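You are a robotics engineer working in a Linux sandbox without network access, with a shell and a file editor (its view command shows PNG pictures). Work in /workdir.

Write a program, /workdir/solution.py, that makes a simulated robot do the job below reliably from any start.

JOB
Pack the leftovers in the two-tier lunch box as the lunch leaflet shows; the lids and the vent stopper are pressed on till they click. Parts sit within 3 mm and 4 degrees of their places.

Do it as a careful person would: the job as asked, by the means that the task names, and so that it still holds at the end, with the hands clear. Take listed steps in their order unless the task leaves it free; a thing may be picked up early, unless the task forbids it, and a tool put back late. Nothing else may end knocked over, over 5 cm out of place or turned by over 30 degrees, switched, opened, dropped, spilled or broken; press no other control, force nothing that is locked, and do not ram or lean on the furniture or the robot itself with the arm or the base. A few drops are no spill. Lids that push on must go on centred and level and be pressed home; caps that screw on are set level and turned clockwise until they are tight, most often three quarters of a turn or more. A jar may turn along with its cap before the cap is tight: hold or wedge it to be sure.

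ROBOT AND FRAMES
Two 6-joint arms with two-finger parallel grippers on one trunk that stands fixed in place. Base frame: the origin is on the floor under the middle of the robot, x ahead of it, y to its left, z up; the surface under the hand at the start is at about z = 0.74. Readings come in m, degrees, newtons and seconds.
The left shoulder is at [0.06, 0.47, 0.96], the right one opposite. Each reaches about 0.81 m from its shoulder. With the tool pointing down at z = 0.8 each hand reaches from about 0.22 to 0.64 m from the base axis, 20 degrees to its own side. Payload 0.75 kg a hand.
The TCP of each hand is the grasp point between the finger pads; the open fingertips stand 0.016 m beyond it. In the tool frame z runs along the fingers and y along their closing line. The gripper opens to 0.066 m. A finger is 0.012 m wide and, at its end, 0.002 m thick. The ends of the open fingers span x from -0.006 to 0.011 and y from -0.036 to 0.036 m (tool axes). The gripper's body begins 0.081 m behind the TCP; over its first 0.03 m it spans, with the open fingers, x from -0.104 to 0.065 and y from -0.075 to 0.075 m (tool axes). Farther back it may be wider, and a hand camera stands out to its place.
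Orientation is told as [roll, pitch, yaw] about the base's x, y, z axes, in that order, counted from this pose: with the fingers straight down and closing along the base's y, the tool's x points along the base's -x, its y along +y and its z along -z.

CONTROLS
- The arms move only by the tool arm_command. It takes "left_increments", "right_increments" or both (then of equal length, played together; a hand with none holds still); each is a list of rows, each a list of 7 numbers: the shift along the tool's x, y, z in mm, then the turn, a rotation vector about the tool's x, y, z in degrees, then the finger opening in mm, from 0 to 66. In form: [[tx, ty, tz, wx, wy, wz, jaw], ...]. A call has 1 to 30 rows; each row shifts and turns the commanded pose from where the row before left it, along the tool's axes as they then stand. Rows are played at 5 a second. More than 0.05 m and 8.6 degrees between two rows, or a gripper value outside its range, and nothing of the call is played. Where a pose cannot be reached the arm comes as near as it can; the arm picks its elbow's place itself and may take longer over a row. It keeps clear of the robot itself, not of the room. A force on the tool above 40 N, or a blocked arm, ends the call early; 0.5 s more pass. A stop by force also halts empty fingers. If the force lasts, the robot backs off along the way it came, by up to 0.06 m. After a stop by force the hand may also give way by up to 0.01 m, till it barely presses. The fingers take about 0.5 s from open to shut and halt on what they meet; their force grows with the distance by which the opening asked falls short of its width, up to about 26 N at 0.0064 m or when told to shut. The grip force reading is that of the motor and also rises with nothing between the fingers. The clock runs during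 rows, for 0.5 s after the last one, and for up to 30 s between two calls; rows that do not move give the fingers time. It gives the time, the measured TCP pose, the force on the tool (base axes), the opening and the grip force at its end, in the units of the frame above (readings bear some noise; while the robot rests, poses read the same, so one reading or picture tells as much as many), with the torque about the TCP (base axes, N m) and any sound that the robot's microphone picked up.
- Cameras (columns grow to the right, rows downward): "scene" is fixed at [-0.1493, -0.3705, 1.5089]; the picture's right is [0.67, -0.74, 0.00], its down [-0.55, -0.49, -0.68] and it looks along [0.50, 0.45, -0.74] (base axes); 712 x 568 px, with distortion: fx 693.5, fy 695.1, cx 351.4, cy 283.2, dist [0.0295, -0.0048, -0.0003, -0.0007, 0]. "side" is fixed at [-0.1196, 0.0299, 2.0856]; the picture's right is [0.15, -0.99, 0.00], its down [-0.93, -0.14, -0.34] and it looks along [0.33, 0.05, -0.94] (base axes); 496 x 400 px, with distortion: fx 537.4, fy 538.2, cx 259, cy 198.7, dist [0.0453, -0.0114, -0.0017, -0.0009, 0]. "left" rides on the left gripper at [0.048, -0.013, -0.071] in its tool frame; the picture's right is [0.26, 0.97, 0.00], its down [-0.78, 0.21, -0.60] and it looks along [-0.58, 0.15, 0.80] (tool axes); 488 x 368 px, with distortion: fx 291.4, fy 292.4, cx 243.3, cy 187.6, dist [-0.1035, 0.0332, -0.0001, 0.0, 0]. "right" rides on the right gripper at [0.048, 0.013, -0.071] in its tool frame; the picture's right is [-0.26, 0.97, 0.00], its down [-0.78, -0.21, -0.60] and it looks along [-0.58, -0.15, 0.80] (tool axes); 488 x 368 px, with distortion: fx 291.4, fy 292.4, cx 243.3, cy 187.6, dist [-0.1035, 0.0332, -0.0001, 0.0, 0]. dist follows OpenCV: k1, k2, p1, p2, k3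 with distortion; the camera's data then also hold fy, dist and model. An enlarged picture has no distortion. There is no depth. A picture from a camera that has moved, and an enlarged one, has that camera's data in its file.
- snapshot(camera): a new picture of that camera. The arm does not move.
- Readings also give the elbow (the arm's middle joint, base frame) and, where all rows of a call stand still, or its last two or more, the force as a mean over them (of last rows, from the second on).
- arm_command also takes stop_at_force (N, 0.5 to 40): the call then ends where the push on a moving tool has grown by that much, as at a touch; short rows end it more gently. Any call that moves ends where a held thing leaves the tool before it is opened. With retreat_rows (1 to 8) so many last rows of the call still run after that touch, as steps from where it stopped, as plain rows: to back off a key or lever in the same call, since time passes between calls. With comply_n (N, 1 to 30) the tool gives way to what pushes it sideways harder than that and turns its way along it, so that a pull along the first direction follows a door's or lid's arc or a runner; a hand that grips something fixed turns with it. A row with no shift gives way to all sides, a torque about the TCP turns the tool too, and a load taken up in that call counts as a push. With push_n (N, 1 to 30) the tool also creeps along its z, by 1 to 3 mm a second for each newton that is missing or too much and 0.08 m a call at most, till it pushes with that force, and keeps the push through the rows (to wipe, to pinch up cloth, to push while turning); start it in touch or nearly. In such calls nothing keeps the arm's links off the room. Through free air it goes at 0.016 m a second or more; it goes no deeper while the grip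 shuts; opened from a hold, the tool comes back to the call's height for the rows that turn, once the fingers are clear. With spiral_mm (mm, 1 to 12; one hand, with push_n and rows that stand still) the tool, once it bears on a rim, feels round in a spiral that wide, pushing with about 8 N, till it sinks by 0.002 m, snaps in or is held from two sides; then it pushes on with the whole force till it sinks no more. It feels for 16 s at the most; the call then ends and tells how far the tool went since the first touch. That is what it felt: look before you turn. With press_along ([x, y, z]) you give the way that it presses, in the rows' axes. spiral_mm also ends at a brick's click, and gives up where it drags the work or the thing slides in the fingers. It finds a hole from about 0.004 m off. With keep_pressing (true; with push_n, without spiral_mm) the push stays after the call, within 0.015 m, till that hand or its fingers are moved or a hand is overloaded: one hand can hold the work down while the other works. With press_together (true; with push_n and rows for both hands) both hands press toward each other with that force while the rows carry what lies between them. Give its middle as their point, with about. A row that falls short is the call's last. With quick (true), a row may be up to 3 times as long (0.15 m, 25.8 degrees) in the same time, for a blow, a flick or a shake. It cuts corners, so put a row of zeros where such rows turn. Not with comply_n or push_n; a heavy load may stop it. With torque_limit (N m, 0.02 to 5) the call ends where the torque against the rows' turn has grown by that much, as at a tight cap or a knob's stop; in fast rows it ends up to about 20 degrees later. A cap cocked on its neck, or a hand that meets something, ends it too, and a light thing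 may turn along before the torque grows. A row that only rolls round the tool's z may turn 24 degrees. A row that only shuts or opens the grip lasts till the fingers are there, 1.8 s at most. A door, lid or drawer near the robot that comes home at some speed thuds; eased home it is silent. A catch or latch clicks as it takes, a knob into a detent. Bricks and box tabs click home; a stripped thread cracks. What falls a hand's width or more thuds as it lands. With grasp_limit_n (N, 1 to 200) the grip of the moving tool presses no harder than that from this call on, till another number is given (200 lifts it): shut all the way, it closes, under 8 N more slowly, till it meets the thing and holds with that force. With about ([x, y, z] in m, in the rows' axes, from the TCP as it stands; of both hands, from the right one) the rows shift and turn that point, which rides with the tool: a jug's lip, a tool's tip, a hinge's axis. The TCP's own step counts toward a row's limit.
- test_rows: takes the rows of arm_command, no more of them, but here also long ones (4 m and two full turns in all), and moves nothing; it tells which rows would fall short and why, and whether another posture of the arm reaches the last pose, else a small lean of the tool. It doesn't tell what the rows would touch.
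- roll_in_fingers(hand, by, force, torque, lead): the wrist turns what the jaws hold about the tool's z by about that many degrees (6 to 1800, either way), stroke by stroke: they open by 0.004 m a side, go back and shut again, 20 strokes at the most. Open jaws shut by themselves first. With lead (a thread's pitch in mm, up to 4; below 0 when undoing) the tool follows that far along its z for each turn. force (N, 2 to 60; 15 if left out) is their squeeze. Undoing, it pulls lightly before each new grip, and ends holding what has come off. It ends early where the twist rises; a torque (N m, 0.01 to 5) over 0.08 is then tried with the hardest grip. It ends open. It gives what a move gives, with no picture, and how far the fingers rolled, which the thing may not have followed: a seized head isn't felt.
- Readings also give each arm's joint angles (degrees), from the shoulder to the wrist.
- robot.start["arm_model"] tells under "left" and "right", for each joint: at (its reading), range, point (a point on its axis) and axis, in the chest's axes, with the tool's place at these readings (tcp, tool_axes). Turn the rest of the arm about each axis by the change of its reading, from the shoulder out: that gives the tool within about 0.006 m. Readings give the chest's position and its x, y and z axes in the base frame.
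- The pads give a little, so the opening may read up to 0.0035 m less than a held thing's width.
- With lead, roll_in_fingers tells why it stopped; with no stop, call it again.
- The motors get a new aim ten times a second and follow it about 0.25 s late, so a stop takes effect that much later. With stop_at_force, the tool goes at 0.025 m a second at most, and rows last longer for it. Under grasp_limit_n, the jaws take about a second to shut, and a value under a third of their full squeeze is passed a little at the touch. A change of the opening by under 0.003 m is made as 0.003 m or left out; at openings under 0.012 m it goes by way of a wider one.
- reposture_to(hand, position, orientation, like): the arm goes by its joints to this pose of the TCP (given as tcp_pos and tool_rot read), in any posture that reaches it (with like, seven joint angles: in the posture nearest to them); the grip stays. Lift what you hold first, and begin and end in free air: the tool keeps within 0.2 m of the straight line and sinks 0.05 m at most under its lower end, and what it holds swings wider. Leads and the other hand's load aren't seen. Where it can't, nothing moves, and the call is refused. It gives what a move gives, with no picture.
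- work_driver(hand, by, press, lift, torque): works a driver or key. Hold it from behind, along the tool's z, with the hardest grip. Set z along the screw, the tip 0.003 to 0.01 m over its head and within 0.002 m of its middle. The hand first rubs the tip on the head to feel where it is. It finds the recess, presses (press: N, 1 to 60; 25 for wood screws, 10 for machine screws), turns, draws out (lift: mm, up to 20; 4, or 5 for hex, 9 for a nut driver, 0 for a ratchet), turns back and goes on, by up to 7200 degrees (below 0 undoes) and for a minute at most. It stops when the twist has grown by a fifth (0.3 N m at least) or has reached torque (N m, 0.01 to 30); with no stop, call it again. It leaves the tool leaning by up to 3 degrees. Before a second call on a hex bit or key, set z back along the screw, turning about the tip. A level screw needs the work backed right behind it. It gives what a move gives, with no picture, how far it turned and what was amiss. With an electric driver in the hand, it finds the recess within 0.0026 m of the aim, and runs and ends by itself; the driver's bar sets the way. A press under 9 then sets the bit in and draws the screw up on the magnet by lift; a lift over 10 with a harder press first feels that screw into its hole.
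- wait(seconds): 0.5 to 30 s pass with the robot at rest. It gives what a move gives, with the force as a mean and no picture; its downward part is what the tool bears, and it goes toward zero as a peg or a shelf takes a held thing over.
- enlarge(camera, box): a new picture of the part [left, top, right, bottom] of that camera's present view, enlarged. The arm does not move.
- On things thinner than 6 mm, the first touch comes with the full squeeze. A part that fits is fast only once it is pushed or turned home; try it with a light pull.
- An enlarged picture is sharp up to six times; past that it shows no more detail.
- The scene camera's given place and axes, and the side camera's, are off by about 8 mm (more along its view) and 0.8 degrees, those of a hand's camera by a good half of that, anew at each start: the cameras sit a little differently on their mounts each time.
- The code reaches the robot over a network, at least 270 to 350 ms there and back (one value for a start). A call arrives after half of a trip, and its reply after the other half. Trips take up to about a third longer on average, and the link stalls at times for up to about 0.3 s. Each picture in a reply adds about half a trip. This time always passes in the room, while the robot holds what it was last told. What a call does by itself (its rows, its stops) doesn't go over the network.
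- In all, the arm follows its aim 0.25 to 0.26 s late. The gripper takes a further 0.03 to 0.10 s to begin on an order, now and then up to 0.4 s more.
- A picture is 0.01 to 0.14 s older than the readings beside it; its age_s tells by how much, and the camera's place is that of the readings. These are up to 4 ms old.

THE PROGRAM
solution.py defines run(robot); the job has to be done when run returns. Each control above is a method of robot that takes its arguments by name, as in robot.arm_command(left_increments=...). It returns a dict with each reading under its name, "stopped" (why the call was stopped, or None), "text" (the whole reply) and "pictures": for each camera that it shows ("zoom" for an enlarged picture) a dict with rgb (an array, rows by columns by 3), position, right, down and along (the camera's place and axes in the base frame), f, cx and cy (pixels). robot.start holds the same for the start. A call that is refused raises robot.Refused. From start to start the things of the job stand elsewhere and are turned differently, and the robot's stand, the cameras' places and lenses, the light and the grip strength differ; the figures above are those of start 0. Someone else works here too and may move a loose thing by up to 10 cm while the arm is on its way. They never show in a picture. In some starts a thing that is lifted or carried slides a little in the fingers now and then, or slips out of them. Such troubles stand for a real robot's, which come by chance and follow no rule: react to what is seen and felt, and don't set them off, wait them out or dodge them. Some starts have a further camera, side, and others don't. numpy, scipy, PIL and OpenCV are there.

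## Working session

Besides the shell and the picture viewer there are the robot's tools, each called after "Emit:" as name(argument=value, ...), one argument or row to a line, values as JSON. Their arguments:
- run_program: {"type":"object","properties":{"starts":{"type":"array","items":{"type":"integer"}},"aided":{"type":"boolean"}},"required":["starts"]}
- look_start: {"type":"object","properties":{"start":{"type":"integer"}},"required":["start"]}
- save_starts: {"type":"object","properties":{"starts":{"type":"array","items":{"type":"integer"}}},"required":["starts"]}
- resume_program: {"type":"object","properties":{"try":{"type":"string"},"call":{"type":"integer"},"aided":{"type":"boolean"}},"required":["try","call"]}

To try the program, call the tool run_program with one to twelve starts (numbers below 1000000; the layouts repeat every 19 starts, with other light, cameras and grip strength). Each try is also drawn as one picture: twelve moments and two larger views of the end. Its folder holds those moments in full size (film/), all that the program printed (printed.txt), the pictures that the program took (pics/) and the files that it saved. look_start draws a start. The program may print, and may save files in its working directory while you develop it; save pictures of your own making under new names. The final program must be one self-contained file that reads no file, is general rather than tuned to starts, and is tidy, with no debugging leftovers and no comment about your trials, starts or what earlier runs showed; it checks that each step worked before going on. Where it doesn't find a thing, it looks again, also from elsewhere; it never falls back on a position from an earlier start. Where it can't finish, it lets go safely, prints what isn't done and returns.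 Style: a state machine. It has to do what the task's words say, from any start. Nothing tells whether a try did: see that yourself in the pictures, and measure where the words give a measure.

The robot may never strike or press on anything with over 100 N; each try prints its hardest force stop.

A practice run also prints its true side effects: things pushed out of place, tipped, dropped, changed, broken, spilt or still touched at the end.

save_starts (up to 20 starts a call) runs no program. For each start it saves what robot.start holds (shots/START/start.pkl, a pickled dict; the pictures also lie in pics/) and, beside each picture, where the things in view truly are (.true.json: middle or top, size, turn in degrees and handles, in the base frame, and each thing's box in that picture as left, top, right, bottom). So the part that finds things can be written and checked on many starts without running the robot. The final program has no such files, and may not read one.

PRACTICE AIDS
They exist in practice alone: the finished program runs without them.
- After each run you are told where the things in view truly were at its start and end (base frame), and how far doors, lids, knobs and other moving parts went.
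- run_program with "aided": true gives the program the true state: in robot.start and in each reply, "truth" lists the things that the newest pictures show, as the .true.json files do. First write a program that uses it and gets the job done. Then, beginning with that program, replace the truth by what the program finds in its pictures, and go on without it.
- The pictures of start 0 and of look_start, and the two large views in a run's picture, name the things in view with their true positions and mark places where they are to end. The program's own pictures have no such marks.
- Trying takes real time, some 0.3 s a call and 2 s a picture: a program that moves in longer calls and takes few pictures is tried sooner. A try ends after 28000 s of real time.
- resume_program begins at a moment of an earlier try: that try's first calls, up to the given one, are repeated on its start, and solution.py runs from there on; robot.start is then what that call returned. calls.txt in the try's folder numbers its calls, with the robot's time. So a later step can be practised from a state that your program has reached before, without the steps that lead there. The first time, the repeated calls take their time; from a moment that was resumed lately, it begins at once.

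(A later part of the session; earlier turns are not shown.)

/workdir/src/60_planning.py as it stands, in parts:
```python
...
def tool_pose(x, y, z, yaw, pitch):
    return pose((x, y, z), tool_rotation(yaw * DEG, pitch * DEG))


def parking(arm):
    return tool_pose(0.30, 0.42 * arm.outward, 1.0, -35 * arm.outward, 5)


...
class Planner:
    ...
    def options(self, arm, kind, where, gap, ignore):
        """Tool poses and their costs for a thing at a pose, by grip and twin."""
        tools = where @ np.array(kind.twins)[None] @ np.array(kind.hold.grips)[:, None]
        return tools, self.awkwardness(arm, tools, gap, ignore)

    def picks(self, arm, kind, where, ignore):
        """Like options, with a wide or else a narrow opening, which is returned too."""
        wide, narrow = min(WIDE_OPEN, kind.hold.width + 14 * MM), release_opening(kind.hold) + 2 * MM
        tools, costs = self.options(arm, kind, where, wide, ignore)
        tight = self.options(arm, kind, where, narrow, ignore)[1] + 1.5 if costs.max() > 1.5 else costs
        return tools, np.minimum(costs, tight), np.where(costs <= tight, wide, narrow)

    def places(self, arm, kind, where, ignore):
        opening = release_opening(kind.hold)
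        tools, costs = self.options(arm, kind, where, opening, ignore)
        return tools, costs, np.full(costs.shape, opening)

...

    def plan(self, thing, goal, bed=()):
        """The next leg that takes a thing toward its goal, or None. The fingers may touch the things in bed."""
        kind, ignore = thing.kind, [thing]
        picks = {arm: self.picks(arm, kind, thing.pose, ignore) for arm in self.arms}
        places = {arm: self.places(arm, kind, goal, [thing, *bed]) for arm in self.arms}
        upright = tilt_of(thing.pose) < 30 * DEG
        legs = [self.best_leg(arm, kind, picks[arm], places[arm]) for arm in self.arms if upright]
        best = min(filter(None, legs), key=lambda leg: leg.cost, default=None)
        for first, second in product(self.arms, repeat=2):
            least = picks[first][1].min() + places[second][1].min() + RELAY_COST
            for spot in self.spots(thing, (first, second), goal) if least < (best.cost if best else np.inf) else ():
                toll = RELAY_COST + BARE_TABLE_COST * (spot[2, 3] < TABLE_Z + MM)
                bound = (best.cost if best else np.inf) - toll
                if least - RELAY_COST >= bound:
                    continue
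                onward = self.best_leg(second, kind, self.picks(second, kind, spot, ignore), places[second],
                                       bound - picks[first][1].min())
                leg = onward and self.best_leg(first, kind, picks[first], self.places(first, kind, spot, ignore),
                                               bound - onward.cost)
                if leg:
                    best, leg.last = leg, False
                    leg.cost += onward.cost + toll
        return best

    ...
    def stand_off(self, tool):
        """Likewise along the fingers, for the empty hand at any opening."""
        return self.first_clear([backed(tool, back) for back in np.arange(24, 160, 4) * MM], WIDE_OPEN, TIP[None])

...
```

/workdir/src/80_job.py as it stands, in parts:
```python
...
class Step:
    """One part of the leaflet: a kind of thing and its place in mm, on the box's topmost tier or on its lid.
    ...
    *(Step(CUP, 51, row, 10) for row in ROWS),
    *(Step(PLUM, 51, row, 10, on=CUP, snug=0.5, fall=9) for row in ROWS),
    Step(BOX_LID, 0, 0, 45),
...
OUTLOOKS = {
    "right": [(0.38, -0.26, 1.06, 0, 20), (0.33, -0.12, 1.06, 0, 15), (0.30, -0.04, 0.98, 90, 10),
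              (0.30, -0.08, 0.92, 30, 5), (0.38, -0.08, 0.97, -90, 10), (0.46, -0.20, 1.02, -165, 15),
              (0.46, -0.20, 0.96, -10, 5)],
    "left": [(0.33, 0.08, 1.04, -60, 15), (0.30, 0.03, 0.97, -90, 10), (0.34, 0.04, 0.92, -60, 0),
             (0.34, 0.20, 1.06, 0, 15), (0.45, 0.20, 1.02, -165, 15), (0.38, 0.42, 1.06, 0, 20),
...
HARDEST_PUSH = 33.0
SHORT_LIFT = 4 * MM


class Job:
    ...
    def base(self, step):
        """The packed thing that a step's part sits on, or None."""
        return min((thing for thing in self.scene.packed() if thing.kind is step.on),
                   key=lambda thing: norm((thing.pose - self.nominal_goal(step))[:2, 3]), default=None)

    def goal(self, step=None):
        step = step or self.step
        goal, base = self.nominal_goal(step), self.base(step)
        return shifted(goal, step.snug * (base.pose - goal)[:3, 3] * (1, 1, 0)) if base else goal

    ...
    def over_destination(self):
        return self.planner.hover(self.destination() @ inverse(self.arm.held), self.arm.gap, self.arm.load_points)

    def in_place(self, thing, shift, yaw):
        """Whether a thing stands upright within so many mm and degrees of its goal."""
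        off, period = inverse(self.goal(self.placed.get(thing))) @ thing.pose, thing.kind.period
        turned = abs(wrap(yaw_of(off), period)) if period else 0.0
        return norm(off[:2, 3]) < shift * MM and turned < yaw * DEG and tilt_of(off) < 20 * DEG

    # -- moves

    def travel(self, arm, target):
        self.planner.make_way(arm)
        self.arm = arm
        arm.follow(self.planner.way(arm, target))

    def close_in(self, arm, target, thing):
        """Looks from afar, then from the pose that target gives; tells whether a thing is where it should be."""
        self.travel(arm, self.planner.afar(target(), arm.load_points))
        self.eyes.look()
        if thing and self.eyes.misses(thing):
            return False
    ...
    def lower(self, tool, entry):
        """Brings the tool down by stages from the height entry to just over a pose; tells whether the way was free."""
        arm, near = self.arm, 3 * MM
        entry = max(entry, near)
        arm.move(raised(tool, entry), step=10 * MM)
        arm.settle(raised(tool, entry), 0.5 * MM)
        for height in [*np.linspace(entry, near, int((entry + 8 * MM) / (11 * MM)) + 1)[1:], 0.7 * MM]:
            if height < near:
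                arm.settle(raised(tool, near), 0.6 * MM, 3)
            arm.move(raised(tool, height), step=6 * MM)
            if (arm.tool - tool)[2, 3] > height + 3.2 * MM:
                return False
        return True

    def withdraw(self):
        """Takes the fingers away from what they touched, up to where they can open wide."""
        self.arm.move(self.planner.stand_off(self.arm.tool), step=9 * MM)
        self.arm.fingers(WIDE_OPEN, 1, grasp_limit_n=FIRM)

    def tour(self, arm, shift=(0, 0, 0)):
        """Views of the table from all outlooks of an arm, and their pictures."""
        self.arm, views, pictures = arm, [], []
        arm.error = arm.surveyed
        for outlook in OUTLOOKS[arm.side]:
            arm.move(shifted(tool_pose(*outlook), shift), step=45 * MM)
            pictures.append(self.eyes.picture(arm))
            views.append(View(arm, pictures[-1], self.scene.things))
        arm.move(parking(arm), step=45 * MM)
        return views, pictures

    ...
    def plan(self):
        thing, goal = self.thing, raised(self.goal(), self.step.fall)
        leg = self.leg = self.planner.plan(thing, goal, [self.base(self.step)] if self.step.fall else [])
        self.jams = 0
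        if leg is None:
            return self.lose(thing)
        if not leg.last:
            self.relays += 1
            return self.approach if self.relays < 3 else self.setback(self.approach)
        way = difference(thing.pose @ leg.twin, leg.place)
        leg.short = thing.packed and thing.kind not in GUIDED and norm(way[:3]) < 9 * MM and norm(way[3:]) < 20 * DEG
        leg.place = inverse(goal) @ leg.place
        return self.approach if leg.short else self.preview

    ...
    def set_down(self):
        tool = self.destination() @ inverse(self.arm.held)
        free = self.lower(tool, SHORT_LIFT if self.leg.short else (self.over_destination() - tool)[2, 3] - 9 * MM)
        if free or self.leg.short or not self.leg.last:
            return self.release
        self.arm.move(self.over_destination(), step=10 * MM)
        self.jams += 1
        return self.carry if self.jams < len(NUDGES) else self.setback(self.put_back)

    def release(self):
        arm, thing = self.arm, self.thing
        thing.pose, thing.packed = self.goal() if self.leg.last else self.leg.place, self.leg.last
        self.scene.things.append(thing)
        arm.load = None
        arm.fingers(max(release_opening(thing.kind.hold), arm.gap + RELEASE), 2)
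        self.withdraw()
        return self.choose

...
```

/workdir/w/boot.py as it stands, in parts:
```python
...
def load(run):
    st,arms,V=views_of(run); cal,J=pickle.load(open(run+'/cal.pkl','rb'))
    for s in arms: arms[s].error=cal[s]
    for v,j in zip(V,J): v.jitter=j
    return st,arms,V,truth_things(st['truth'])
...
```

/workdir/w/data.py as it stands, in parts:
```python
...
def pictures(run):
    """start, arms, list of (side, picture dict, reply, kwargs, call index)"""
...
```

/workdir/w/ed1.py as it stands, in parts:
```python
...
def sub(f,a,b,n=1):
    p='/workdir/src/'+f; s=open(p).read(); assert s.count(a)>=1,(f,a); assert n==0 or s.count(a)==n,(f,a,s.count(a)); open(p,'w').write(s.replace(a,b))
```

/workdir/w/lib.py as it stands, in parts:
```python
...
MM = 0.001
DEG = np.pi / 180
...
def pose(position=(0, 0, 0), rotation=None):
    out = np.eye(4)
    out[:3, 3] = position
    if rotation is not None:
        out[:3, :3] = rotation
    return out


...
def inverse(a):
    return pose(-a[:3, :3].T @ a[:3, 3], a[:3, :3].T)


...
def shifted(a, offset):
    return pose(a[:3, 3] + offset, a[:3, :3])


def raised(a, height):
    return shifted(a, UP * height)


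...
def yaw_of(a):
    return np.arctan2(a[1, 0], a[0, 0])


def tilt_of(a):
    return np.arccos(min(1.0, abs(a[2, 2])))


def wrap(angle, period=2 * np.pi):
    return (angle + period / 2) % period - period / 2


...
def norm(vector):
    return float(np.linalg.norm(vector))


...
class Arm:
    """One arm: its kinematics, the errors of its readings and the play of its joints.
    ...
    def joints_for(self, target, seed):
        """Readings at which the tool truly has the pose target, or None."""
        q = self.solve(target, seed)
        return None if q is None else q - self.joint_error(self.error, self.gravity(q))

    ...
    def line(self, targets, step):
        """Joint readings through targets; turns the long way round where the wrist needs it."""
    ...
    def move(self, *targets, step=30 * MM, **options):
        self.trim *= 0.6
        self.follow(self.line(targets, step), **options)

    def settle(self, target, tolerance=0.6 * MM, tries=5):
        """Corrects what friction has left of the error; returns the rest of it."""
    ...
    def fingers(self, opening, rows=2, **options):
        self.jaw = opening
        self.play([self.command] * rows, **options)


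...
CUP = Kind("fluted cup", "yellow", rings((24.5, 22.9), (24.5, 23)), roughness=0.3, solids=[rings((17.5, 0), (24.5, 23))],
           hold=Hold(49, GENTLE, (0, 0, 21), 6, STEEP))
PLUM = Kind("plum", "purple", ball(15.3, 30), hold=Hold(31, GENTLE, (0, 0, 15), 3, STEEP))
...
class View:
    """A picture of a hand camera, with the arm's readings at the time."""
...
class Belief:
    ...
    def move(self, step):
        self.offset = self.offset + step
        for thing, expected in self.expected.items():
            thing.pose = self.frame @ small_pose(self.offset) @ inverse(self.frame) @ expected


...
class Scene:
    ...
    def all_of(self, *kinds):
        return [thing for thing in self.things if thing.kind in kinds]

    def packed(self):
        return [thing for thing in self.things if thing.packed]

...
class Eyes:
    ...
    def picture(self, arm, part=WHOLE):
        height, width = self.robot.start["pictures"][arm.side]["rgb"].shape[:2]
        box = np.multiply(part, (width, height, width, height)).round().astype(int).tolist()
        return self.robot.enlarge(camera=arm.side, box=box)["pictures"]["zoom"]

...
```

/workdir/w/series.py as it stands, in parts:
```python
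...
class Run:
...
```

View /workdir/w/o.png

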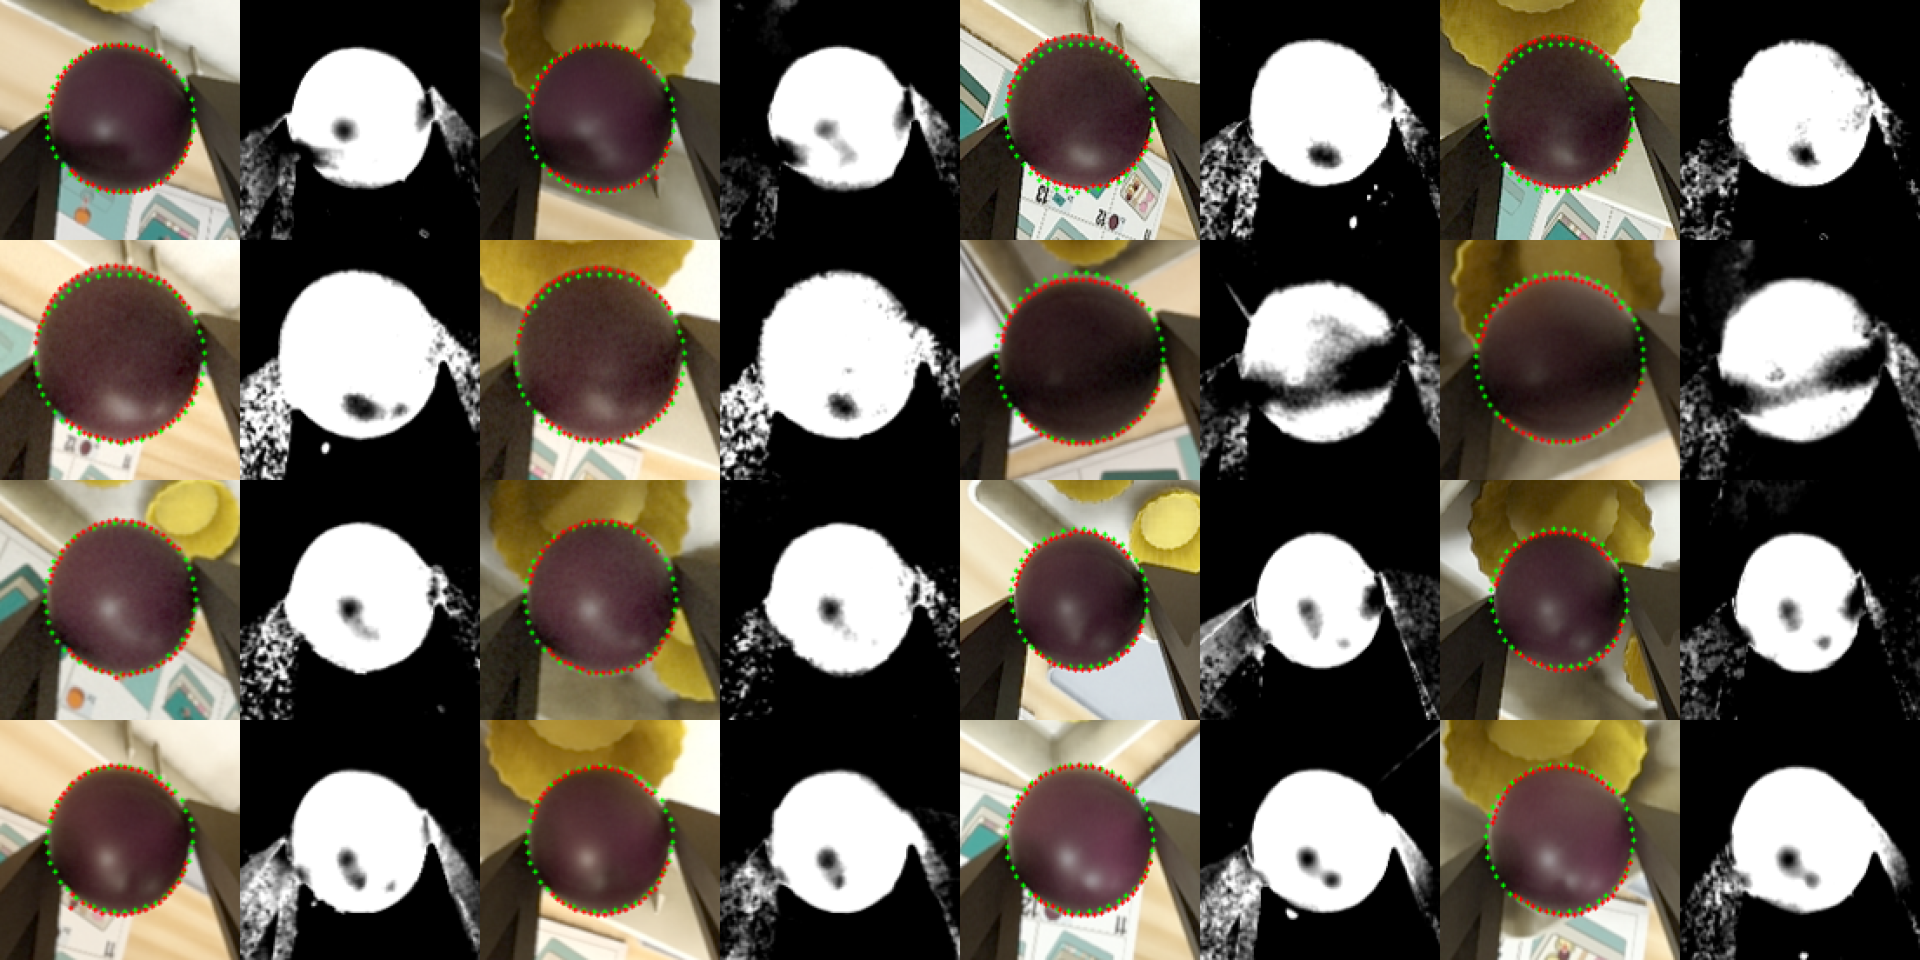

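```bash
cd /workdir && awk '/call 368/{p=1} p' runs/022_start17/dev.txt | cut -c1-200 | head -130
```

```text
> carry plum call 368 t=721
  load q0.96 seen0.68 (-0.0 -0.5 -0.8|-0.0 -0.0 0.0) gap 29.7
  look 370 cal (-0.2 -0.1 1.8|0.2 0.0 0.0) box (0.2 0.1 -0.0|0.0 -0.0 0.1) upp:79/79 +10
  load q1.00 seen0.69 (-0.6 -0.6 -0.0|-0.0 -0.0 0.0) gap 29.7
  look 372 cal (-0.0 0.2 1.6|0.2 0.0 -0.0) box (0.4 0.1 -0.0|0.0 -0.0 0.1) upp:33/38 plu:8/25 +6
> set_down plum call 372 t=731
  settle 376 (0.1 -0.3 0.4|-0.1 0.0 0.2) F [-4.1 -6.2 -1.6]
  JAM 378 entry 21 (0.8 2.0 8.9|0.3 -0.2 0.1) F [-5.1 -8.7 -1.5]
> carry plum call 379 t=746
  load q0.96 seen0.69 (-0.5 -0.6 0.1|-0.0 0.0 0.0) gap 29.7
  look 381 cal (-0.3 0.0 1.8|0.2 0.0 0.0) box (0.1 0.1 -0.0|0.0 0.0 0.1) upp:80/80 +10
  load q1.00 seen0.69 (-0.9 -0.6 0.4|-0.0 0.0 -0.0) gap 29.7
  look 383 cal (0.1 0.1 1.4|0.2 0.0 -0.0) box (0.4 0.1 -0.0|-0.0 0.0 0.1) upp:36/41 plu:9/22 +6
> set_down plum call 383 t=754
  settle 389 (0.7 1.3 2.0|0.2 -0.3 -0.1) F [-1.9 -2.8 -0.6]
  settle 393 (-0.7 -0.1 0.3|-0.1 0.1 -0.0) F [ 1.6  4.1 -0.4]
  lower 394 entry 21 (-0.7 -0.9 0.1|-0.2 0.1 -0.1) F [-1.6 -4.3 -1.1]
> release plum call 394 t=774
> check plum call 397 t=781
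  look 400 cal (-0.7 0.1 0.2|0.1 0.0 0.0) box (-1.5 -0.7 -0.0|-0.0 -0.0 0.1) sau:0/13 upp:138/138 flu:2/33 plu:0/24 +8
  look 401 cal (-0.6 0.3 0.7|0.1 0.0 0.0) box (-1.5 -0.6 -0.0|0.0 -0.0 0.1) sau:0/12 upp:189/189 flu:2/68 plu:21/46 plu:0/43 +1
  MISSES plum 0.00 1.00 [356.12  73.41 814.29] [[0.422, 0.07, 0.817], [0.373, 0.062, 0.817]]
  look 403 cal (0.1 0.2 0.2|0.0 -0.0 -0.0) box (0.3 -0.0 0.0|-0.0 0.0 -0.1) upp:138/146 flu:0/37 plu:0/24 +4
  look 404 cal (-0.0 0.6 0.9|0.0 0.0 -0.0) box (0.3 0.5 -0.0|0.0 -0.0 -0.0) upp:241/246 flu:2/77 plu:0/49 +3
  MISSES plum 0.00 1.00 [356.12  73.41 814.29] [[0.422, 0.07, 0.817], [0.373, 0.062, 0.817]]
  look 406 cal (0.2 0.5 -0.4|-0.0 0.1 -0.0) box (0.1 -0.7 -0.0|0.0 -0.0 -0.0) upp:149/149 flu:1/39 plu:0/24 +7
  look 407 cal (0.3 0.7 0.2|-0.1 0.0 0.0) box (0.2 -0.7 -0.0|0.0 0.0 -0.0) upp:205/205 flu:2/81 plu:21/55 plu:0/50 +1
  MISSES plum 0.00 1.00 [356.12  73.41 814.29] [[0.422, 0.07, 0.817], [0.373, 0.062, 0.817]]
  SETBACK 1 check plum -> search call 407
  OFF plum [ 50.  -30.3  10. ] yaw 0.0 TRUE [ 62.4 -10.5  14.1] yaw 0 tilt 0
  others flu [48.4 37.7 10. ] [48.3 38.3  9.5] ; plu [50.  36.4 10. ] [49.4 37.4 14.1] ;
> search plum call 407 t=801
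  look 410 cal (-0.1 0.3 0.5|0.0 0.1 -0.0) box (-0.2 -0.2 -0.0|-0.0 -0.0 0.1) upp:125/136 flu:2/46 +10
  look 412 cal (0.3 0.5 0.5|-0.1 0.1 -0.0) box (-0.1 0.2 -0.0|0.0 -0.0 0.1) upp:160/164 flu:3/44 plu:10/24 +7
  look 414 cal (0.3 0.5 0.7|-0.0 0.1 -0.0) box (-0.2 0.1 -0.0|0.0 -0.0 0.1) upp:123/125 flu:2/44 plu:10/24 +5
> plan plum call 414 t=816
  leg left last cost 5.0 pick [  0.   -20.   -36.29] place [354.85  73.11 834.95] [  0.   -20.    -5.57] open 45 cpu 0.4
> preview plum call 414 t=816
  look 416 cal (-0.3 0.3 1.0|-0.0 0.0 0.0) box (-0.9 0.1 -0.0|-0.0 -0.0 -0.1) upp:156/156 flu:2/50 plu:7/25 plu:20/30 +3
  look 418 cal (-0.4 0.1 0.8|-0.0 -0.2 -0.2) box (-0.3 -0.3 -0.0|0.0 0.0 -0.1) upp:98/140 flu:2/72 plu:5/37 plu:25/45 +2
> approach plum call 418 t=822
  look 420 cal (0.1 -0.3 0.8|-0.1 -0.0 -0.0) box (0.1 0.1 -0.0|-0.0 -0.0 0.1) plu:21/30 upp:116/122 flu:0/39 plu:8/26 +6
  look 422 cal (-0.2 -0.3 0.8|-0.1 -0.2 -0.2) box (0.4 -0.0 -0.0|0.0 0.0 -0.0) upp:58/62 flu:1/78 plu:5/39 plu:25/44 +2
> grasp plum call 422 t=831
  settle 424 (-0.8 0.1 -1.4|0.0 0.1 0.1) F [-0.4  2.6 -0.9]
  settle 426 (0.6 0.5 -0.2|0.2 0.0 -0.1) F [-1.3  2.8 -0.8]
  gap 30.8 (0.8 0.0 0.2|0.0 0.0 0.0)
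> carry plum call 428 t=852
  load q0.28 seen0.68 (1.4 0.9 -7.3|-0.0 0.0 -0.0) gap 30.8
  look 430 cal (-0.6 0.6 1.2|-0.0 -0.2 -0.1) box (2.5 -5.6 -0.0|0.0 0.0 0.4) upp:111/121 flu:0/45 +2
  load q0.15 seen0.69 (-1.8 0.7 -10.3|0.0 0.0 -0.0) gap 30.8
  look 432 cal (-0.4 0.2 0.9|-0.0 -0.2 -0.2) box (2.6 -5.7 0.0|0.0 0.0 0.8) upp:73/97 flu:0/48 +2
> set_down plum call 432 t=860
  settle 438 (0.4 2.3 -0.6|0.3 -0.1 -0.0) F [ 0.9 -0.4 -1.7]
  settle 441 (-0.1 0.3 0.7|-0.0 -0.0 0.1) F [-0.1  0.3  0.3]
  lower 442 entry 21 (0.7 -1.0 2.5|-0.1 -0.1 -0.3) F [-0.3  0.9  0.8]
> release plum call 442 t=882
> check plum call 445 t=887
  look 447 cal (-0.1 -0.0 0.6|0.0 -0.1 -0.1) box (0.9 -1.0 -0.0|-0.0 0.0 -0.3) sau:8/18 upp:134/137 plu:24/24 +9
  look 448 cal (-0.2 0.2 1.0|0.1 -0.1 -0.1) box (0.9 -0.7 -0.0|0.0 0.0 -0.3) upp:184/185 plu:23/43 +4
  others flu [ 48.6 -34.8   9.9] [ 49.2 -34.8   9.5] ; flu [45.3 38.3 10. ] [45.9 38.1  9.5] ; plu [48.2 37.3 10. ] [48.  36.3 14.1] ; plu [ 47.7 -37.2  10. ] [ 47.4 -37.   14.1] ;
> tick_off plum call 448 t=893
  RESULT plum [ 47.7 -37.2  10. ] yaw 0.0 TRUE [ 47.4 -37.   14.1] yaw 0 tilt 0 corr 0 setb 1
  AUDIT fluted cup [ 48.6 -34.8   9.9] yaw 0.0 TRUE [ 49.2 -34.8   9.5] yaw 0 tilt 0 plan
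> plan fluted cup call 448 t=893
  leg left last cost 1.6 pick [ 0.    0.   -3.27] place [362.65  65.26 830.34] [ 0.    0.   -5.19] open 55 cpu 0.4
> approach fluted cup call 448 t=893
  look 450 cal (-0.1 0.4 0.6|-0.0 0.0 -0.0) box (-0.1 0.0 -0.0|0.0 0.0 0.1) upp:164/165 flu:42/52 +6
  look 452 cal (-0.1 0.4 0.8|-0.1 -0.1 -0.1) box (-0.0 -0.1 -0.0|0.0 0.0 0.2) upp:160/162 plu:7/39 plu:8/54 flu:72/89 +2
> grasp fluted cup call 452 t=901
  settle 454 (0.4 -0.3 -1.6|0.0 -0.2 -0.1) F [ 0.5 -1.6 -1.1]
  settle 455 (-0.1 -0.3 -0.8|0.0 -0.0 0.0) F [-0.6  2.6 -0.6]
  gap 47.3 (0.3 0.0 -0.6|0.0 0.0 0.0)
> set_down fluted cup call 457 t=908
  settle 460 (-0.1 -0.0 0.1|-0.0 -0.1 -0.2) F [ 0.9  0.1 -1.9]
  settle 461 (-0.5 0.3 0.6|-0.0 0.2 0.0) F [ 0.1 -0.9  0.1]
  lower 462 entry 4 (-0.6 0.9 -0.1|0.1 0.1 0.1) F [-0.7  2.6 -1.4]
> release fluted cup call 462 t=917
> check fluted cup call 465 t=920
  look 467 cal (-0.3 0.0 1.0|0.0 -0.1 -0.1) box (-0.0 0.1 -0.0|-0.0 0.0 -0.2) sau:8/18 upp:132/137 flu:34/34 +9
  look 468 cal (-0.4 0.3 1.4|0.0 -0.1 -0.1) box (0.0 0.4 0.0|0.0 0.0 -0.2) upp:186/187 flu:70/70 +4
  others flu [45.4 38.4 10. ] [45.9 38.1  9.5] ; plu [48.4 37.4  9.9] [48.  36.3 14.1] ; plu [ 48.5 -34.3  10. ] [ 48.1 -33.9  14.1] ;
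> tick_off fluted cup call 468 t=927
  RESULT fluted cup [ 49.8 -31.9  10. ] yaw 0.0 TRUE [ 50.  -31.8   9.5] yaw 0 tilt 0 corr 0 setb 0
  AUDIT fluted cup [45.4 38.4 10. ] yaw 0.0 TRUE [45.9 38.1  9.5] yaw 0 tilt 0 plan
> plan fluted cup call 468 t=927
  leg left last cost 0.4 pick [ -0.     0.   -92.35] place [424.4   59.94 830.33] [ 0.    0.   -5.18] open 63 cpu 0.3
> preview fluted cup call 468 t=927
  look 470 cal (-0.5 0.5 2.7|-0.1 0.0 0.0) box (0.0 0.3 -0.0|0.0 -0.0 0.0) upp:123/127 flu:49/49 +1
  look 472 cal (0.0 0.3 1.6|-0.1 0.1 0.1) box (0.2 -0.1 -0.0|-0.0 -0.0 0.0) upp:29/45 flu:61/78 plu:9/48 +1
> approach fluted cup call 472 t=935
  look 474 cal (0.1 0.3 1.5|-0.1 -0.1 -0.0) box (0.5 0.1 0.0|0.0 0.0 0.3) upp:80/99 flu:51/51 +10
  look 476 cal (0.3 0.2 2.1|0.0 -0.2 -0.1) box (0.5 0.2 -0.0|0.0 0.0 0.1) flu:83/83 plu:9/62 +8
> grasp fluted cup call 476 t=941
  settle 478 (0.2 -0.6 0.6|-0.2 0.0 -0.2) F [ 2.2 -2.2 -0.9]
  settle 480 (-0.3 -0.2 0.6|-0.1 -0.0 -0.0) F [ 0.1 -1.6  0. ]
  gap 28.7 (0.2 0.0 0.9|0.0 0.0 0.0)
> dropped fluted cup call 482 t=953
  SETBACK 1 dropped fluted cup -> search call 485
> search fluted cup call 485 t=956
  look 487 cal (1.1 0.4 0.1|-0.1 0.0 -0.2) box (-3.8 -2.4 0.0|0.0 -0.0 -0.3) upp:72/161 plu:0/26 plu:0/24 flu:2/39 +5
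  look 489 cal (0.9 0.1 0.6|-0.1 -0.1 -0.2) box (-3.6 -1.6 0.0|-0.0 -0.0 -0.1) upp:33/147 plu:0/27 plu:0/35 flu:0/49 +2
  SETBACK 2 choose fluted cup -> search call 489
> search fluted cup call 489 t=964
  look 491 cal (0.2 -0.2 -0.3|-0.1 0.0 -0.1) box (-0.9 -1.3 0.0|-0.0 -0.0 -0.2) upp:78/163 plu:0/27 plu:0/24 flu:2/39 +5
  look 493 cal (0.6 -0.2 0.8|-0.1 -0.1 -0.2) box (-1.3 -1.5 -0.0|-0.0 -0.0 -0.6) upp:45/116 plu:0/26 plu:0/22 flu:0/34 +6
  look 495 cal (0.6 -0.1 0.4|-0.1 0.0 -0.1) box (-1.3 0.7 0.0|-0.0 -0.0 -0.4) upp:30/121 plu:0/27 plu:0/27 flu:1/40 +3
  SETBACK 3 choose fluted cup -> sweep call 495
> sweep fluted cup call 495 t=974
  EXC OutOfReach  ['sweep', 'tour', 'move', 'line']
  SETBACK 4 sweep fluted cup -> recover call 515
> recover fluted cup call 515 t=1007
  SETBACK 5 choose fluted cup -> search call 519
> search fluted cup call 519 t=1011
  look 521 cal (0.2 0.1 0.1|-0.1 0.1 -0.0) box (0.3 -1.8 0.0|-0.0 -0.0 0.2) upp:80/162 plu:0/27 plu:0/24 flu:2/39 +5
  look 523 cal (-0.1 -0.0 0.6|-0.0 -0.0 -0.0) box (0.1 -2.4 0.0|-0.0 -0.0 0.3) upp:32/137 plu:0/27 plu:0/27 flu:2/41 +4
  look 525 cal (0.1 0.3 0.7|-0.1 -0.0 -0.0) box (0.4 -2.7 0.0|-0.0 -0.0 0.4) sau:1/24 upp:41/113 plu:0/26 plu:0/17 flu:0/24 +7
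  SETBACK 6 choose fluted cup -> sweep call 525
> sweep fluted cup call 525 t=1024
  SETBACK 7 choose fluted cup -> search call 562
> search fluted cup call 562 t=1084
  look 564 cal (-0.3 0.3 1.2|0.1 -0.1 -0.0) box (1.2 0.4 -0.0|-0.0 0.0 0.0) upp:64/163 plu:0/27 plu:0/23 flu:1/36 +4
  look 566 cal (0.0 0.2 0.8|-0.0 0.0 0.1) box (2.2 3.1 -0.0|-0.0 -0.0 -0.7) upp:47/129 plu:0/27 plu:0/31 flu:0/44 +3
  look 568 cal (0.1 0.1 0.8|-0.0 0.0 -0.0) box (1.5 3.8 0.0|-0.0 -0.0 -0.8) sau:6/24 upp:31/114 plu:0/26 plu:1/17 flu:0/25 +7
> plan fluted cup call 568 t=1096
  SETBACK 8 plan fluted cup -> search call 568
> search fluted cup call 568 t=1096
  look 571 cal (1.3 -0.8 2.0|0.1 -0.5 -0.7) box (-2.5 0.5 -0.0|-0.0 -0.0 1.3) upp:61/149 plu:0/15 plu:0/20 flu:0/22 +2
  look 573 cal (0.2 -0.5 -0.3|-0.0 -0.2 -0.2) box (-4.9 0.2 -0.0|-0.0 -0.0 1.9) upp:40/145 plu:1/36 flu:3/43 +2
  look 575 cal (-0.2 -0.6 -0.2|0.1 -0.1 -0.1) box (-5.5 0.5 -0.0|-0.0 -0.0 2.2) upp:57/125 flu:2/19 +3
```

```bash
cd /workdir && cat src/50_survey.py src/55_scene.py
```

```text
# ---------------------------------------------------------------- calibration

TABLE_MIDDLE = np.array([0.45, 0.1, TABLE_Z + 3 * MM])
TABLE_RADIUS = 0.68


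def calibrate_mount(arm, pictures):
    """Finds how the camera sits on the hand from the outline of the open fingers; tells whether it fits."""
    view = View(arm, dict(pictures[-1], rgb=np.max([picture["rgb"] for picture in pictures], 0)))
    fingers = Thing(Kind("fingers", "black", [finger(arm.gap, 1), finger(arm.gap, -1)]), arm.true_tool(view.q))
    firmness = 1 / np.r_[arm.ERROR_SPREAD[10:], 0.3] ** 2
    for depth in (0, -12 * MM, 12 * MM):
        arm.error[10:] = 0, 0, depth, 0, 0, 0
        for reach in (28, 24, 16, 10, 6, 4, 3, 3):
            sighting = Sighting(view, fingers, reach)
            for _ in range(3):
                miss, world, gradient = sighting.misses()
                moved = -np.c_[gradient, np.cross(world - view.camera[:3, 3], gradient)]
                jacobian = np.c_[moved @ np.kron(np.eye(2), view.camera[:3, :3]), np.ones(len(miss))]
                weight = 0.3 / ((reach / 6) ** 2 + 0.5 * miss ** 2)
                step = -np.linalg.solve(jacobian.T @ (jacobian * weight[:, None]) + np.diag(firmness),
                                        jacobian.T @ (weight * miss) + firmness * np.r_[arm.error[10:], sighting.swell])
                arm.error[10:] += step[:6]
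                sighting.swell += step[6]
        if sighting.agreeing() > 0.57 * sighting.visible:
            arm.expected[10:] = arm.error[10:]
            arm.spread[10:] = leeway(0.2, 0.3, 0.15, 0.1)
            return True
    return False


def landmarks_in(view):
    """Sightings of the small things that cannot be mistaken, even with the camera's place in doubt."""
    found = []
    for kind in (POT_LID, PLUM, SPINACH, CUP):
        for where in patches([view], kind, np.eye(4), TABLE_MIDDLE, TABLE_RADIUS)[:3]:
            thing = Thing(kind, where)
            quality, seen = fit(thing, [view], leeway(10, 10), (8, 4, 3))
            if quality > 0.7 and seen > 0.6 and abs(thing.pose[2, 3] - TABLE_MIDDLE[2]) < 35 * MM:
                found.append(Sighting(view, thing, 3))
    return found


def rough_calibration(views):
    """Calibrates the arms view by view, matching the landmarks of each with those seen before."""
    beliefs, sightings = {}, []
    for view in views:
        fresh = landmarks_in(view)
        for s in fresh:
            ray = s.thing.pose[:3, 3] - view.camera[:3, 3]
            s.thing.pose = shifted(s.thing.pose, ray * (TABLE_MIDDLE[2] - s.thing.pose[2, 3]) / ray[2])
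        pairs = [(s, thing, (thing.pose - s.thing.pose)[:2, 3]) for s in fresh for thing in beliefs
                 if thing.kind is s.thing.kind and norm((thing.pose - s.thing.pose)[:2, 3]) < 55 * MM]
        votes = [[(s, thing) for s, thing, other in pairs if norm(other - shift) < 18 * MM]
                 for shift in sorted((pair[2] for pair in pairs), key=norm)]
        for s, thing in max(votes, key=len, default=[]):
            s.thing = thing
        for s in fresh:
            beliefs.setdefault(s.thing, Belief([s.thing], leeway(100, 2)))
        sightings += fresh
        for blur in (20, 5, 1.5):
            adjust(sightings, list(beliefs.values()), {s.view.arm for s in sightings}, blur, 2)
    return sightings


# ---------------------------------------------------------------- the scene

INVENTORY = {POT_LID: 2, PLUM: 2, SPINACH: 2, CUP: 2, CHICKEN: 2, LOWER_TIER: 1, BOX_LID: 1, UPPER_TIER: 1, POT: 2,
             RICE: 2, DIVIDER: 2, STOPPER: 1, TRAY: 1, MAT: 1, LEAFLET: 1}
DISTINCT = (POT_LID, PLUM, SPINACH, CUP, CHICKEN, LOWER_TIER, BOX_LID)
NEAR_EDGE = 0.15
MARGINS = {LEAFLET: 6 * MM}


class Scene:
    """What stands on the table, as far as it has been seen."""

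    def __init__(self):
        self.things = [Thing(DECK, np.eye(4))]
        self.missing = [kind for kind, count in INVENTORY.items() for _ in range(count)]

    def all_of(self, *kinds):
        return [thing for thing in self.things if thing.kind in kinds]

    def packed(self):
        return [thing for thing in self.things if thing.packed]

    def in_the_open(self):
        """The things that no tier or lid covers."""
        level = max((thing.pose[2, 3] for thing in self.packed() if thing.kind in COVERS), default=0.0)
        return [thing for thing in self.things if not thing.packed or thing.pose[2, 3] >= level]

    def add_find(self, thing):
        self.missing.remove(thing.kind)
        self.things.append(thing)

    def move_packed(self, change):
        for thing in self.packed():
            thing.pose = change @ thing.pose

    @contextmanager
    def without(self, things):
        self.things[:] = [thing for thing in self.things if thing not in things]
        try:
            yield
        finally:
            self.things.extend(things)

    def under(self, point, own=None):
        """The topmost tray or tier that has a point over its floor, or None."""
        basins = [thing for thing in self.things if thing.kind.floor and thing is not own
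                  and np.all(np.abs(apply(inverse(thing.pose), point)[:2]) < thing.kind.size[:2] / 2)
                  and thing.pose[2, 3] < point[2]]
        return max(basins, key=lambda thing: thing.pose[2, 3], default=None)

    def ground(self, point, own=None):
        basin = self.under(point, own)
        if basin is None:
            return TABLE_Z
        return basin.kind.floor + (TABLE_Z if basin.kind in FIXTURES else basin.pose[2, 3])

    def set_on_ground(self, thing, within=np.inf):
        ground = TABLE_Z if thing.kind in FIXTURES else self.ground(thing.middle, thing)
        height = thing.points[:, 2].min() - ground
        if height < within:
            thing.pose = raised(thing.pose, -height)

    def clearance(self, points, ignore=(), limit=12 * MM):
        """Distance from each point to the nearest thing, up to limit."""
        flat = points.reshape(-1, 3)
        room = np.minimum(flat[:, 2] - TABLE_Z + FLOOR_SLACK, limit)
        low, high = flat.min(0) - 2 * limit, flat.max(0) + 2 * limit
        for thing in self.things:
            corners = thing.points
            if thing in ignore or np.any(corners.min(0) > high) or np.any(corners.max(0) < low):
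                continue
            local, margin = apply(inverse(thing.pose), flat), MARGINS.get(thing.kind, 0.0)
            for least, most, offsets in thing.kind.solids:
                near = np.all((local > least - limit - margin) & (local < most + limit + margin), 1)
                room[near] = np.minimum(room[near], (local[near] @ DIRECTIONS.T - offsets).max(1) - margin)
        return room.reshape(points.shape[:-1])

    def free(self, outlines, own):
        """Which outlines, lying just over the ground, keep well away from the things and from the rims."""
        if not len(outlines):
            return np.zeros(0, bool)
        from_things = self.clearance(outlines + 20 * MM * UP, [own, *self.all_of(TRAY, MAT)], 22 * MM)
        from_small = self.clearance(outlines + 3 * MM * UP, [own, *self.all_of(TRAY, MAT)], 10 * MM)
        from_rims = self.clearance(outlines - MM * UP, [own], 7 * MM)
        return (from_things.min(1) > 21 * MM) & (from_small.min(1) > 9 * MM) & (from_rims.min(1) > 5 * MM)

    def taken(self, thing):
        """Whether a find is only a part of something that is known already."""
        for other in self.things:
            if other.kind.colour == thing.kind.colour:
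                local = apply(inverse(other.pose), thing.middle)
                if np.all(np.abs(local[:2]) < other.kind.size[:2] / 2 + 3 * MM) and abs(local[2]) < 60 * MM:
                    return True
        return False

    def locate(self, kind, views, middle=TABLE_MIDDLE, radius=TABLE_RADIUS, depth=2):
        """Things of a kind that the views show near middle, and that are not known otherwise; the surest first."""
        finds = []
        for rest in kind.rests:
            lying = tilt_of(rest) > 1
            turns = 8 if lying and not kind.period else 2 if kind.period == 2 * np.pi else 1
            wide = int(np.clip(kind.size[0] / (10 * MM), 8, 24))
            covers = self.all_of(*{MAT: (BOX_LID, UPPER_TIER, DIVIDER), LEAFLET: (TRAY, MAT)}.get(kind, ()))
            for where in patches(views, kind, rest, middle, radius, covers, float(kind is MAT))[:6]:
                if where[0, 3] < NEAR_EDGE or self.taken(Thing(kind, where)):
                    continue
                trials = []
                for yaw in np.arange(turns) * 2 * np.pi / turns:
                    centre = apply(where, kind.middle)
                    thing = Thing(kind, pose(centre, turn(UP * yaw)) @ shifted(where, -centre))
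                    quality, seen = fit(thing, views, leeway(wide, depth, 15), (wide, wide // 2, 4, 3))
                    trials.append((quality * min(1.0, 0.5 + seen) * (0.9 if lying else 1.0), thing))
                finds.append(max(trials, key=lambda trial: trial[0]))
        return sorted(finds, key=lambda find: -find[0])

    def take_stock(self, views, kinds, least=0.5):
        """Adds the things of some kinds that are missing and that the views show."""
        for kind in [kind for kind in dict.fromkeys(kinds) if kind in self.missing]:
            for quality, thing in self.locate(kind, views):
                if quality > least and kind in self.missing and not self.taken(thing):
                    self.add_find(thing)
                    self.set_on_ground(thing)

    def register(self, views, reaches):
        """Adjusts the things and the calibration of the arms to all views together."""
        things = [thing for thing in self.things if thing.kind is not DECK]
        for thing in things:
            self.set_on_ground(thing)
        beliefs = [Belief([thing], leeway(15, 0.5 if self.all_of(TRAY, MAT)[1:] else 2, 10)) for thing in things]
        for reach in reaches:
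            sightings = [Sighting(view, thing, reach) for view in views for thing in things]
            sightings = [s for s in sightings if s.seen > 0.25 and len(s.points) > 0.4 * s.visible]
            adjust(sightings, beliefs, {view.arm for view in views}, max(1.0, reach / 3), 2)
```

```bash
cd /workdir && cp -r src src_ctx8 && cat > w/ed2.py <<'E'
from ed1 import sub
J='80_job.py'
sub(J,"on=CUP, snug=0.5, fall=9)","on=CUP, snug=0.5, fall=12)")
sub(J,"Step(PLUM, 51, row, 10,","Step(PLUM, 51, row, 14,")
sub(J,'''        """Whether a thing stands upright within so many mm and degrees of its goal."""
        off, period = inverse(self.goal(self.placed.get(thing))) @ thing.pose, thing.kind.period
        turned = abs(wrap(yaw_of(off), period)) if period else 0.0
        return norm(off[:2, 3]) < shift * MM and turned < yaw * DEG and tilt_of(off) < 20 * DEG
''','''        """Whether a thing stands upright within so many mm and degrees of its goal.

        A plum cannot be gripped in its cup, so it counts as a part of the cup and is shifted with it.
        """
        step = self.placed.get(thing) or self.step
        if thing.kind is PLUM:
            return norm((thing.pose - self.base(step).pose)[:2, 3]) < IN_THE_CUP
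        off, period = inverse(self.goal(step)) @ thing.pose, thing.kind.period
        turned = abs(wrap(yaw_of(off), period)) if period else 0.0
        away = max(norm(off[:2, 3]), norm(off[:2, 3] + self.lopsidedness(thing)[:2]))
        return away < shift * MM and turned < yaw * DEG and tilt_of(off) < 20 * DEG

    def lopsidedness(self, thing):
        """How far the plum in a cup lies off its middle, along the box's axes."""
        offsets = [(plum.pose - thing.pose)[:3, 3] * (1, 1, 0) for plum in self.scene.all_of(PLUM)]
        return next((offset for offset in offsets if norm(offset) < IN_THE_CUP), np.zeros(3)) @ self.box.pose[:3, :3]
''')
sub(J,"SHORT_LIFT = 4 * MM\n","SHORT_LIFT, IN_THE_CUP = 4 * MM, 7 * MM\n")
sub(J,"self.planner.plan(thing, goal, [self.base(self.step)] if self.step.fall else [])","self.planner.plan(thing, goal)")
sub(J,"        leg.place = inverse(goal) @ leg.place\n","        leg.place = pose(-self.lopsidedness(thing) / 2) @ inverse(goal) @ leg.place\n")
P='60_planning.py'
sub(P,'''    def plan(self, thing, goal, bed=()):
        """The next leg that takes a thing toward its goal, or None. The fingers may touch the things in bed."""''','''    def plan(self, thing, goal):
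        """The next leg that takes a thing toward its goal, or None."""''')
sub(P,"self.places(arm, kind, goal, [thing, *bed])","self.places(arm, kind, goal, ignore)")
sub(P,'''        tight = self.options(arm, kind, where, narrow, ignore)[1] + 1.5 if costs.max() > 1.5 else costs
''','''        tight = self.options(arm, kind, where, narrow, ignore)[1] + 1.5
        costs[np.isinf(tight)] = np.inf  # the fingers would close on something else
''')
sub(J,'''        for height in [*np.linspace(entry, near, int((entry + 8 * MM) / (11 * MM)) + 1)[1:], 0.7 * MM]:
            if height < near:
                arm.settle(raised(tool, near), 0.6 * MM, 3)
            arm.move(raised(tool, height), step=6 * MM)
            if (arm.tool - tool)[2, 3] > height + 3.2 * MM:
                return False
        return True
''','''        for height in [*np.linspace(entry, near, int((entry + 8 * MM) / (11 * MM)) + 1)[1:], 0.7 * MM]:
            if height < near:
                arm.settle(raised(tool, near), 0.6 * MM, 3)
            for _ in range(2):  # friction alone may hold the arm back once
                arm.move(raised(tool, height), step=6 * MM)
                if (arm.tool - tool)[2, 3] < height + 3.2 * MM:
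                    break
            else:
                return False
        return True
''')
sub(J,'''        free = self.lower(tool, SHORT_LIFT if self.leg.short else (self.over_destination() - tool)[2, 3] - 9 * MM)
        if free or''','''        if self.leg.last and self.step.fall:
            self.arm.move(tool, step=6 * MM)
            free = self.arm.settle(tool, 0.4 * MM, 8) < 2 * MM
        else:
            free = self.lower(tool, SHORT_LIFT if self.leg.short else (self.over_destination() - tool)[2, 3] - 9 * MM)
        if free or''')
sub(J,'''        self.scene.things.append(thing)
        arm.load = None
        arm.fingers(max''','''        for rider in self.scene.packed():
            above = (rider.pose - self.origin)[:3, 3]
            if norm(above[:2]) < IN_THE_CUP and 0 < above[2] < thing.kind.size[2] + 2 * MM:
                rider.pose = shifted(rider.pose, (thing.pose - self.origin)[:3, 3])
        self.scene.things.append(thing)
        arm.load = None
        arm.fingers(max''')
sub(J,'''        self.arm.move(self.planner.stand_off(self.arm.tool), step=9 * MM)
''','''        with suppress(OutOfReach):
            self.arm.move(self.planner.stand_off(self.arm.tool), step=9 * MM)
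''')
sub(J,'''            arm.move(shifted(tool_pose(*outlook), shift), step=45 * MM)
            pictures.append(self.eyes.picture(arm))
            views.append(View(arm, pictures[-1], self.scene.things))
''','''            with suppress(OutOfReach):
                arm.move(shifted(tool_pose(*outlook), shift), step=45 * MM)
                pictures.append(self.eyes.picture(arm))
                views.append(View(arm, pictures[-1], self.scene.things))
''')
E
(cd w && python3 ed2.py) && cat > w/t54.py <<'E'
"""which outlooks fail with the sweep's shifts"""
from series import *
r=Run('runs/022_start1')
for side,arm in r.arms.items():
    for k in range(0,11):
        a=2.4*k; shift=(0.03*np.cos(a),0.04*np.sin(a),0.03); arm.q=arm.joints_for(parking(arm),Arm(r.robot,side).q); bad=[]
        for i,o in enumerate(OUTLOOKS[side]+[None]):
            try: arm.q=arm.line([shifted(tool_pose(*o),shift) if o else parking(arm)],.045)[-1]
            except OutOfReach: bad.append(i)
        print(side,k,np.round(shift,3),bad,arm.q/DEG)
print(arm.limits/DEG)
E
./build.sh && python3 w/t54.py; sed -n '/call 252/,$p' runs/022_start18/dev.txt | head -20;  python3 - <<'E'
import pickle
st,log=pickle.load(open('/workdir/runs/022_start18/log.pkl','rb'))
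for n in range(250,262):
    name,k,rep,p=log[n]; print(n+1,name,[ (s,rep.get(s+'_tcp_pos'),rep.get(s+'_tool_rot'),rep.get(s+'_joint angles')) for s in ('right',)])
E
```

```text
left 0 [0.03 0.   0.03] [0] [ 13.28 -17.16 119.71  -1.88  82.15 -21.43]
left 1 [-0.02  0.03  0.03] [] [ 13.28 -17.16 119.71  -1.88  82.15 -21.43]
left 2 [ 0.   -0.04  0.03] [0] [ 13.28 -17.16 119.71  -1.88  82.15 -21.43]
left 3 [0.02 0.03 0.03] [0] [ 13.28 -17.16 119.71  -1.88  82.15 -21.43]
left 4 [-0.03 -0.01  0.03] [0] [ 13.28 -17.16 119.71  -1.88  82.15 -21.43]
left 5 [ 0.03 -0.02  0.03] [0] [ 13.28 -17.16 119.71  -1.88  82.15 -21.43]
left 6 [-0.01  0.04  0.03] [] [ 13.28 -17.16 119.71  -1.88  82.15 -21.43]
left 7 [-0.01 -0.04  0.03] [0] [ 13.28 -17.16 119.71  -1.88  82.15 -21.43]
left 8 [0.03 0.01 0.03] [0] [ 13.28 -17.16 119.71  -1.88  82.15 -21.43]
left 9 [-0.03  0.01  0.03] [] [ 13.28 -17.16 119.71  -1.88  82.15 -21.43]
left 10 [ 0.01 -0.04  0.03] [0] [ 13.28 -17.16 119.71  -1.88  82.15 -21.43]
right 0 [0.03 0.   0.03] [] [ 13.31 -17.17 119.7   -1.88  82.17 -21.4 ]
right 1 [-0.02  0.03  0.03] [] [ 13.31 -17.17 119.7   -1.88  82.17 -21.4 ]
right 2 [ 0.   -0.04  0.03] [] [ 13.31 -17.17 119.7   -1.88  82.17 -21.4 ]
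right 3 [0.02 0.03 0.03] [] [ 13.31 -17.17 119.7   -1.88  82.17 -21.4 ]
right 4 [-0.03 -0.01  0.03] [] [ 13.31 -17.17 119.7   -1.88  82.17 -21.4 ]
right 5 [ 0.03 -0.02  0.03] [] [ 13.31 -17.17 119.7   -1.88  82.17 -21.4 ]
right 6 [-0.01  0.04  0.03] [] [ 13.31 -17.17 119.7   -1.88  82.17 -21.4 ]
right 7 [-0.01 -0.04  0.03] [] [ 13.31 -17.17 119.7   -1.88  82.17 -21.4 ]
right 8 [0.03 0.01 0.03] [] [ 13.31 -17.17 119.7   -1.88  82.17 -21.4 ]
right 9 [-0.03  0.01  0.03] [] [ 13.31 -17.17 119.7   -1.88  82.17 -21.4 ]
right 10 [ 0.01 -0.04  0.03] [] [ 13.31 -17.17 119.7   -1.88  82.17 -21.4 ]
[[-175.  175.]
 [-104.   70.]
 [   2.  178.]
 [-175.  175.]
 [-105.  126.]
 [-175.  175.]]
  SETBACK 3 choose plum -> sweep call 252
> sweep plum call 252 t=578
  EXC OutOfReach  ['sweep', 'tour', 'move', 'line']
  SETBACK 4 sweep plum -> recover call 256
> recover plum call 256 t=585
  EXC OutOfReach  ['recover', 'withdraw', 'move', 'line']
  SETBACK 5 recover plum -> recover call 258
> recover plum call 258 t=586
  EXC OutOfReach  ['recover', 'withdraw', 'move', 'line']
  SETBACK 6 recover plum -> recover call 260
> recover plum call 260 t=588
  EXC OutOfReach  ['recover', 'withdraw', 'move', 'line']
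  SETBACK 7 recover plum -> recover call 262
> recover plum call 262 t=589
  EXC OutOfReach  ['recover', 'withdraw', 'move', 'line']
  SETBACK 8 recover plum -> recover call 264
> recover plum call 264 t=590
  EXC OutOfReach  ['recover', 'withdraw', 'move', 'line']
  SETBACK 9 recover plum -> recover call 266
> recover plum call 266 t=591
251 arm_command [('right', [0.298, -0.4227, 1.0017], [-0.1, 6.1, 39.0], [13.5, -17.2, 0.0, 119.5, -2.8, 83.2, -25.2])]
252 enlarge [('right', None, None, None)]
253 arm_command [('right', [0.298, -0.4227, 1.0017], [-0.2, 6.1, 39.0], [13.5, -17.2, 0.0, 119.5, -2.8, 83.2, -25.1])]
254 arm_command [('right', [0.2979, -0.4227, 1.001], [-0.2, 6.4, 39.0], [13.6, -17.0, 0.0, 119.5, -2.9, 83.2, -24.9])]
255 arm_command [('right', [0.3967, -0.2313, 1.09], [-0.1, 20.5, 3.6], [30.9, 25.4, 0.0, 50.8, 10.9, 121.8, 31.5])]
256 enlarge [('right', None, None, None)]
257 arm_command [('right', [0.3949, -0.2326, 1.1123], [0.4, 19.6, 3.8], [30.9, 25.8, 0.0, 45.4, 11.3, 125.7, 32.4])]
258 reposture_to [('right', [0.3949, -0.2326, 1.1123], [0.4, 19.6, 3.8], [30.9, 25.8, 0.0, 45.4, 11.3, 125.7, 32.4])]
259 arm_command [('right', [0.395, -0.2326, 1.1125], [0.4, 19.6, 3.8], [30.9, 25.8, 0.0, 45.4, 11.3, 125.7, 32.4])]
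260 reposture_to [('right', [0.395, -0.2326, 1.1125], [0.4, 19.6, 3.8], [30.9, 25.8, 0.0, 45.4, 11.3, 125.7, 32.4])]
261 arm_command [('right', [0.3949, -0.2327, 1.1127], [0.4, 19.6, 3.8], [30.9, 25.8, 0.0, 45.4, 11.3, 125.7, 32.4])]
262 reposture_to [('right', [0.3952, -0.2325, 1.1125], [0.5, 19.5, 3.8], [30.9, 25.8, 0.0, 45.4, 11.3, 125.6, 32.4])]
```

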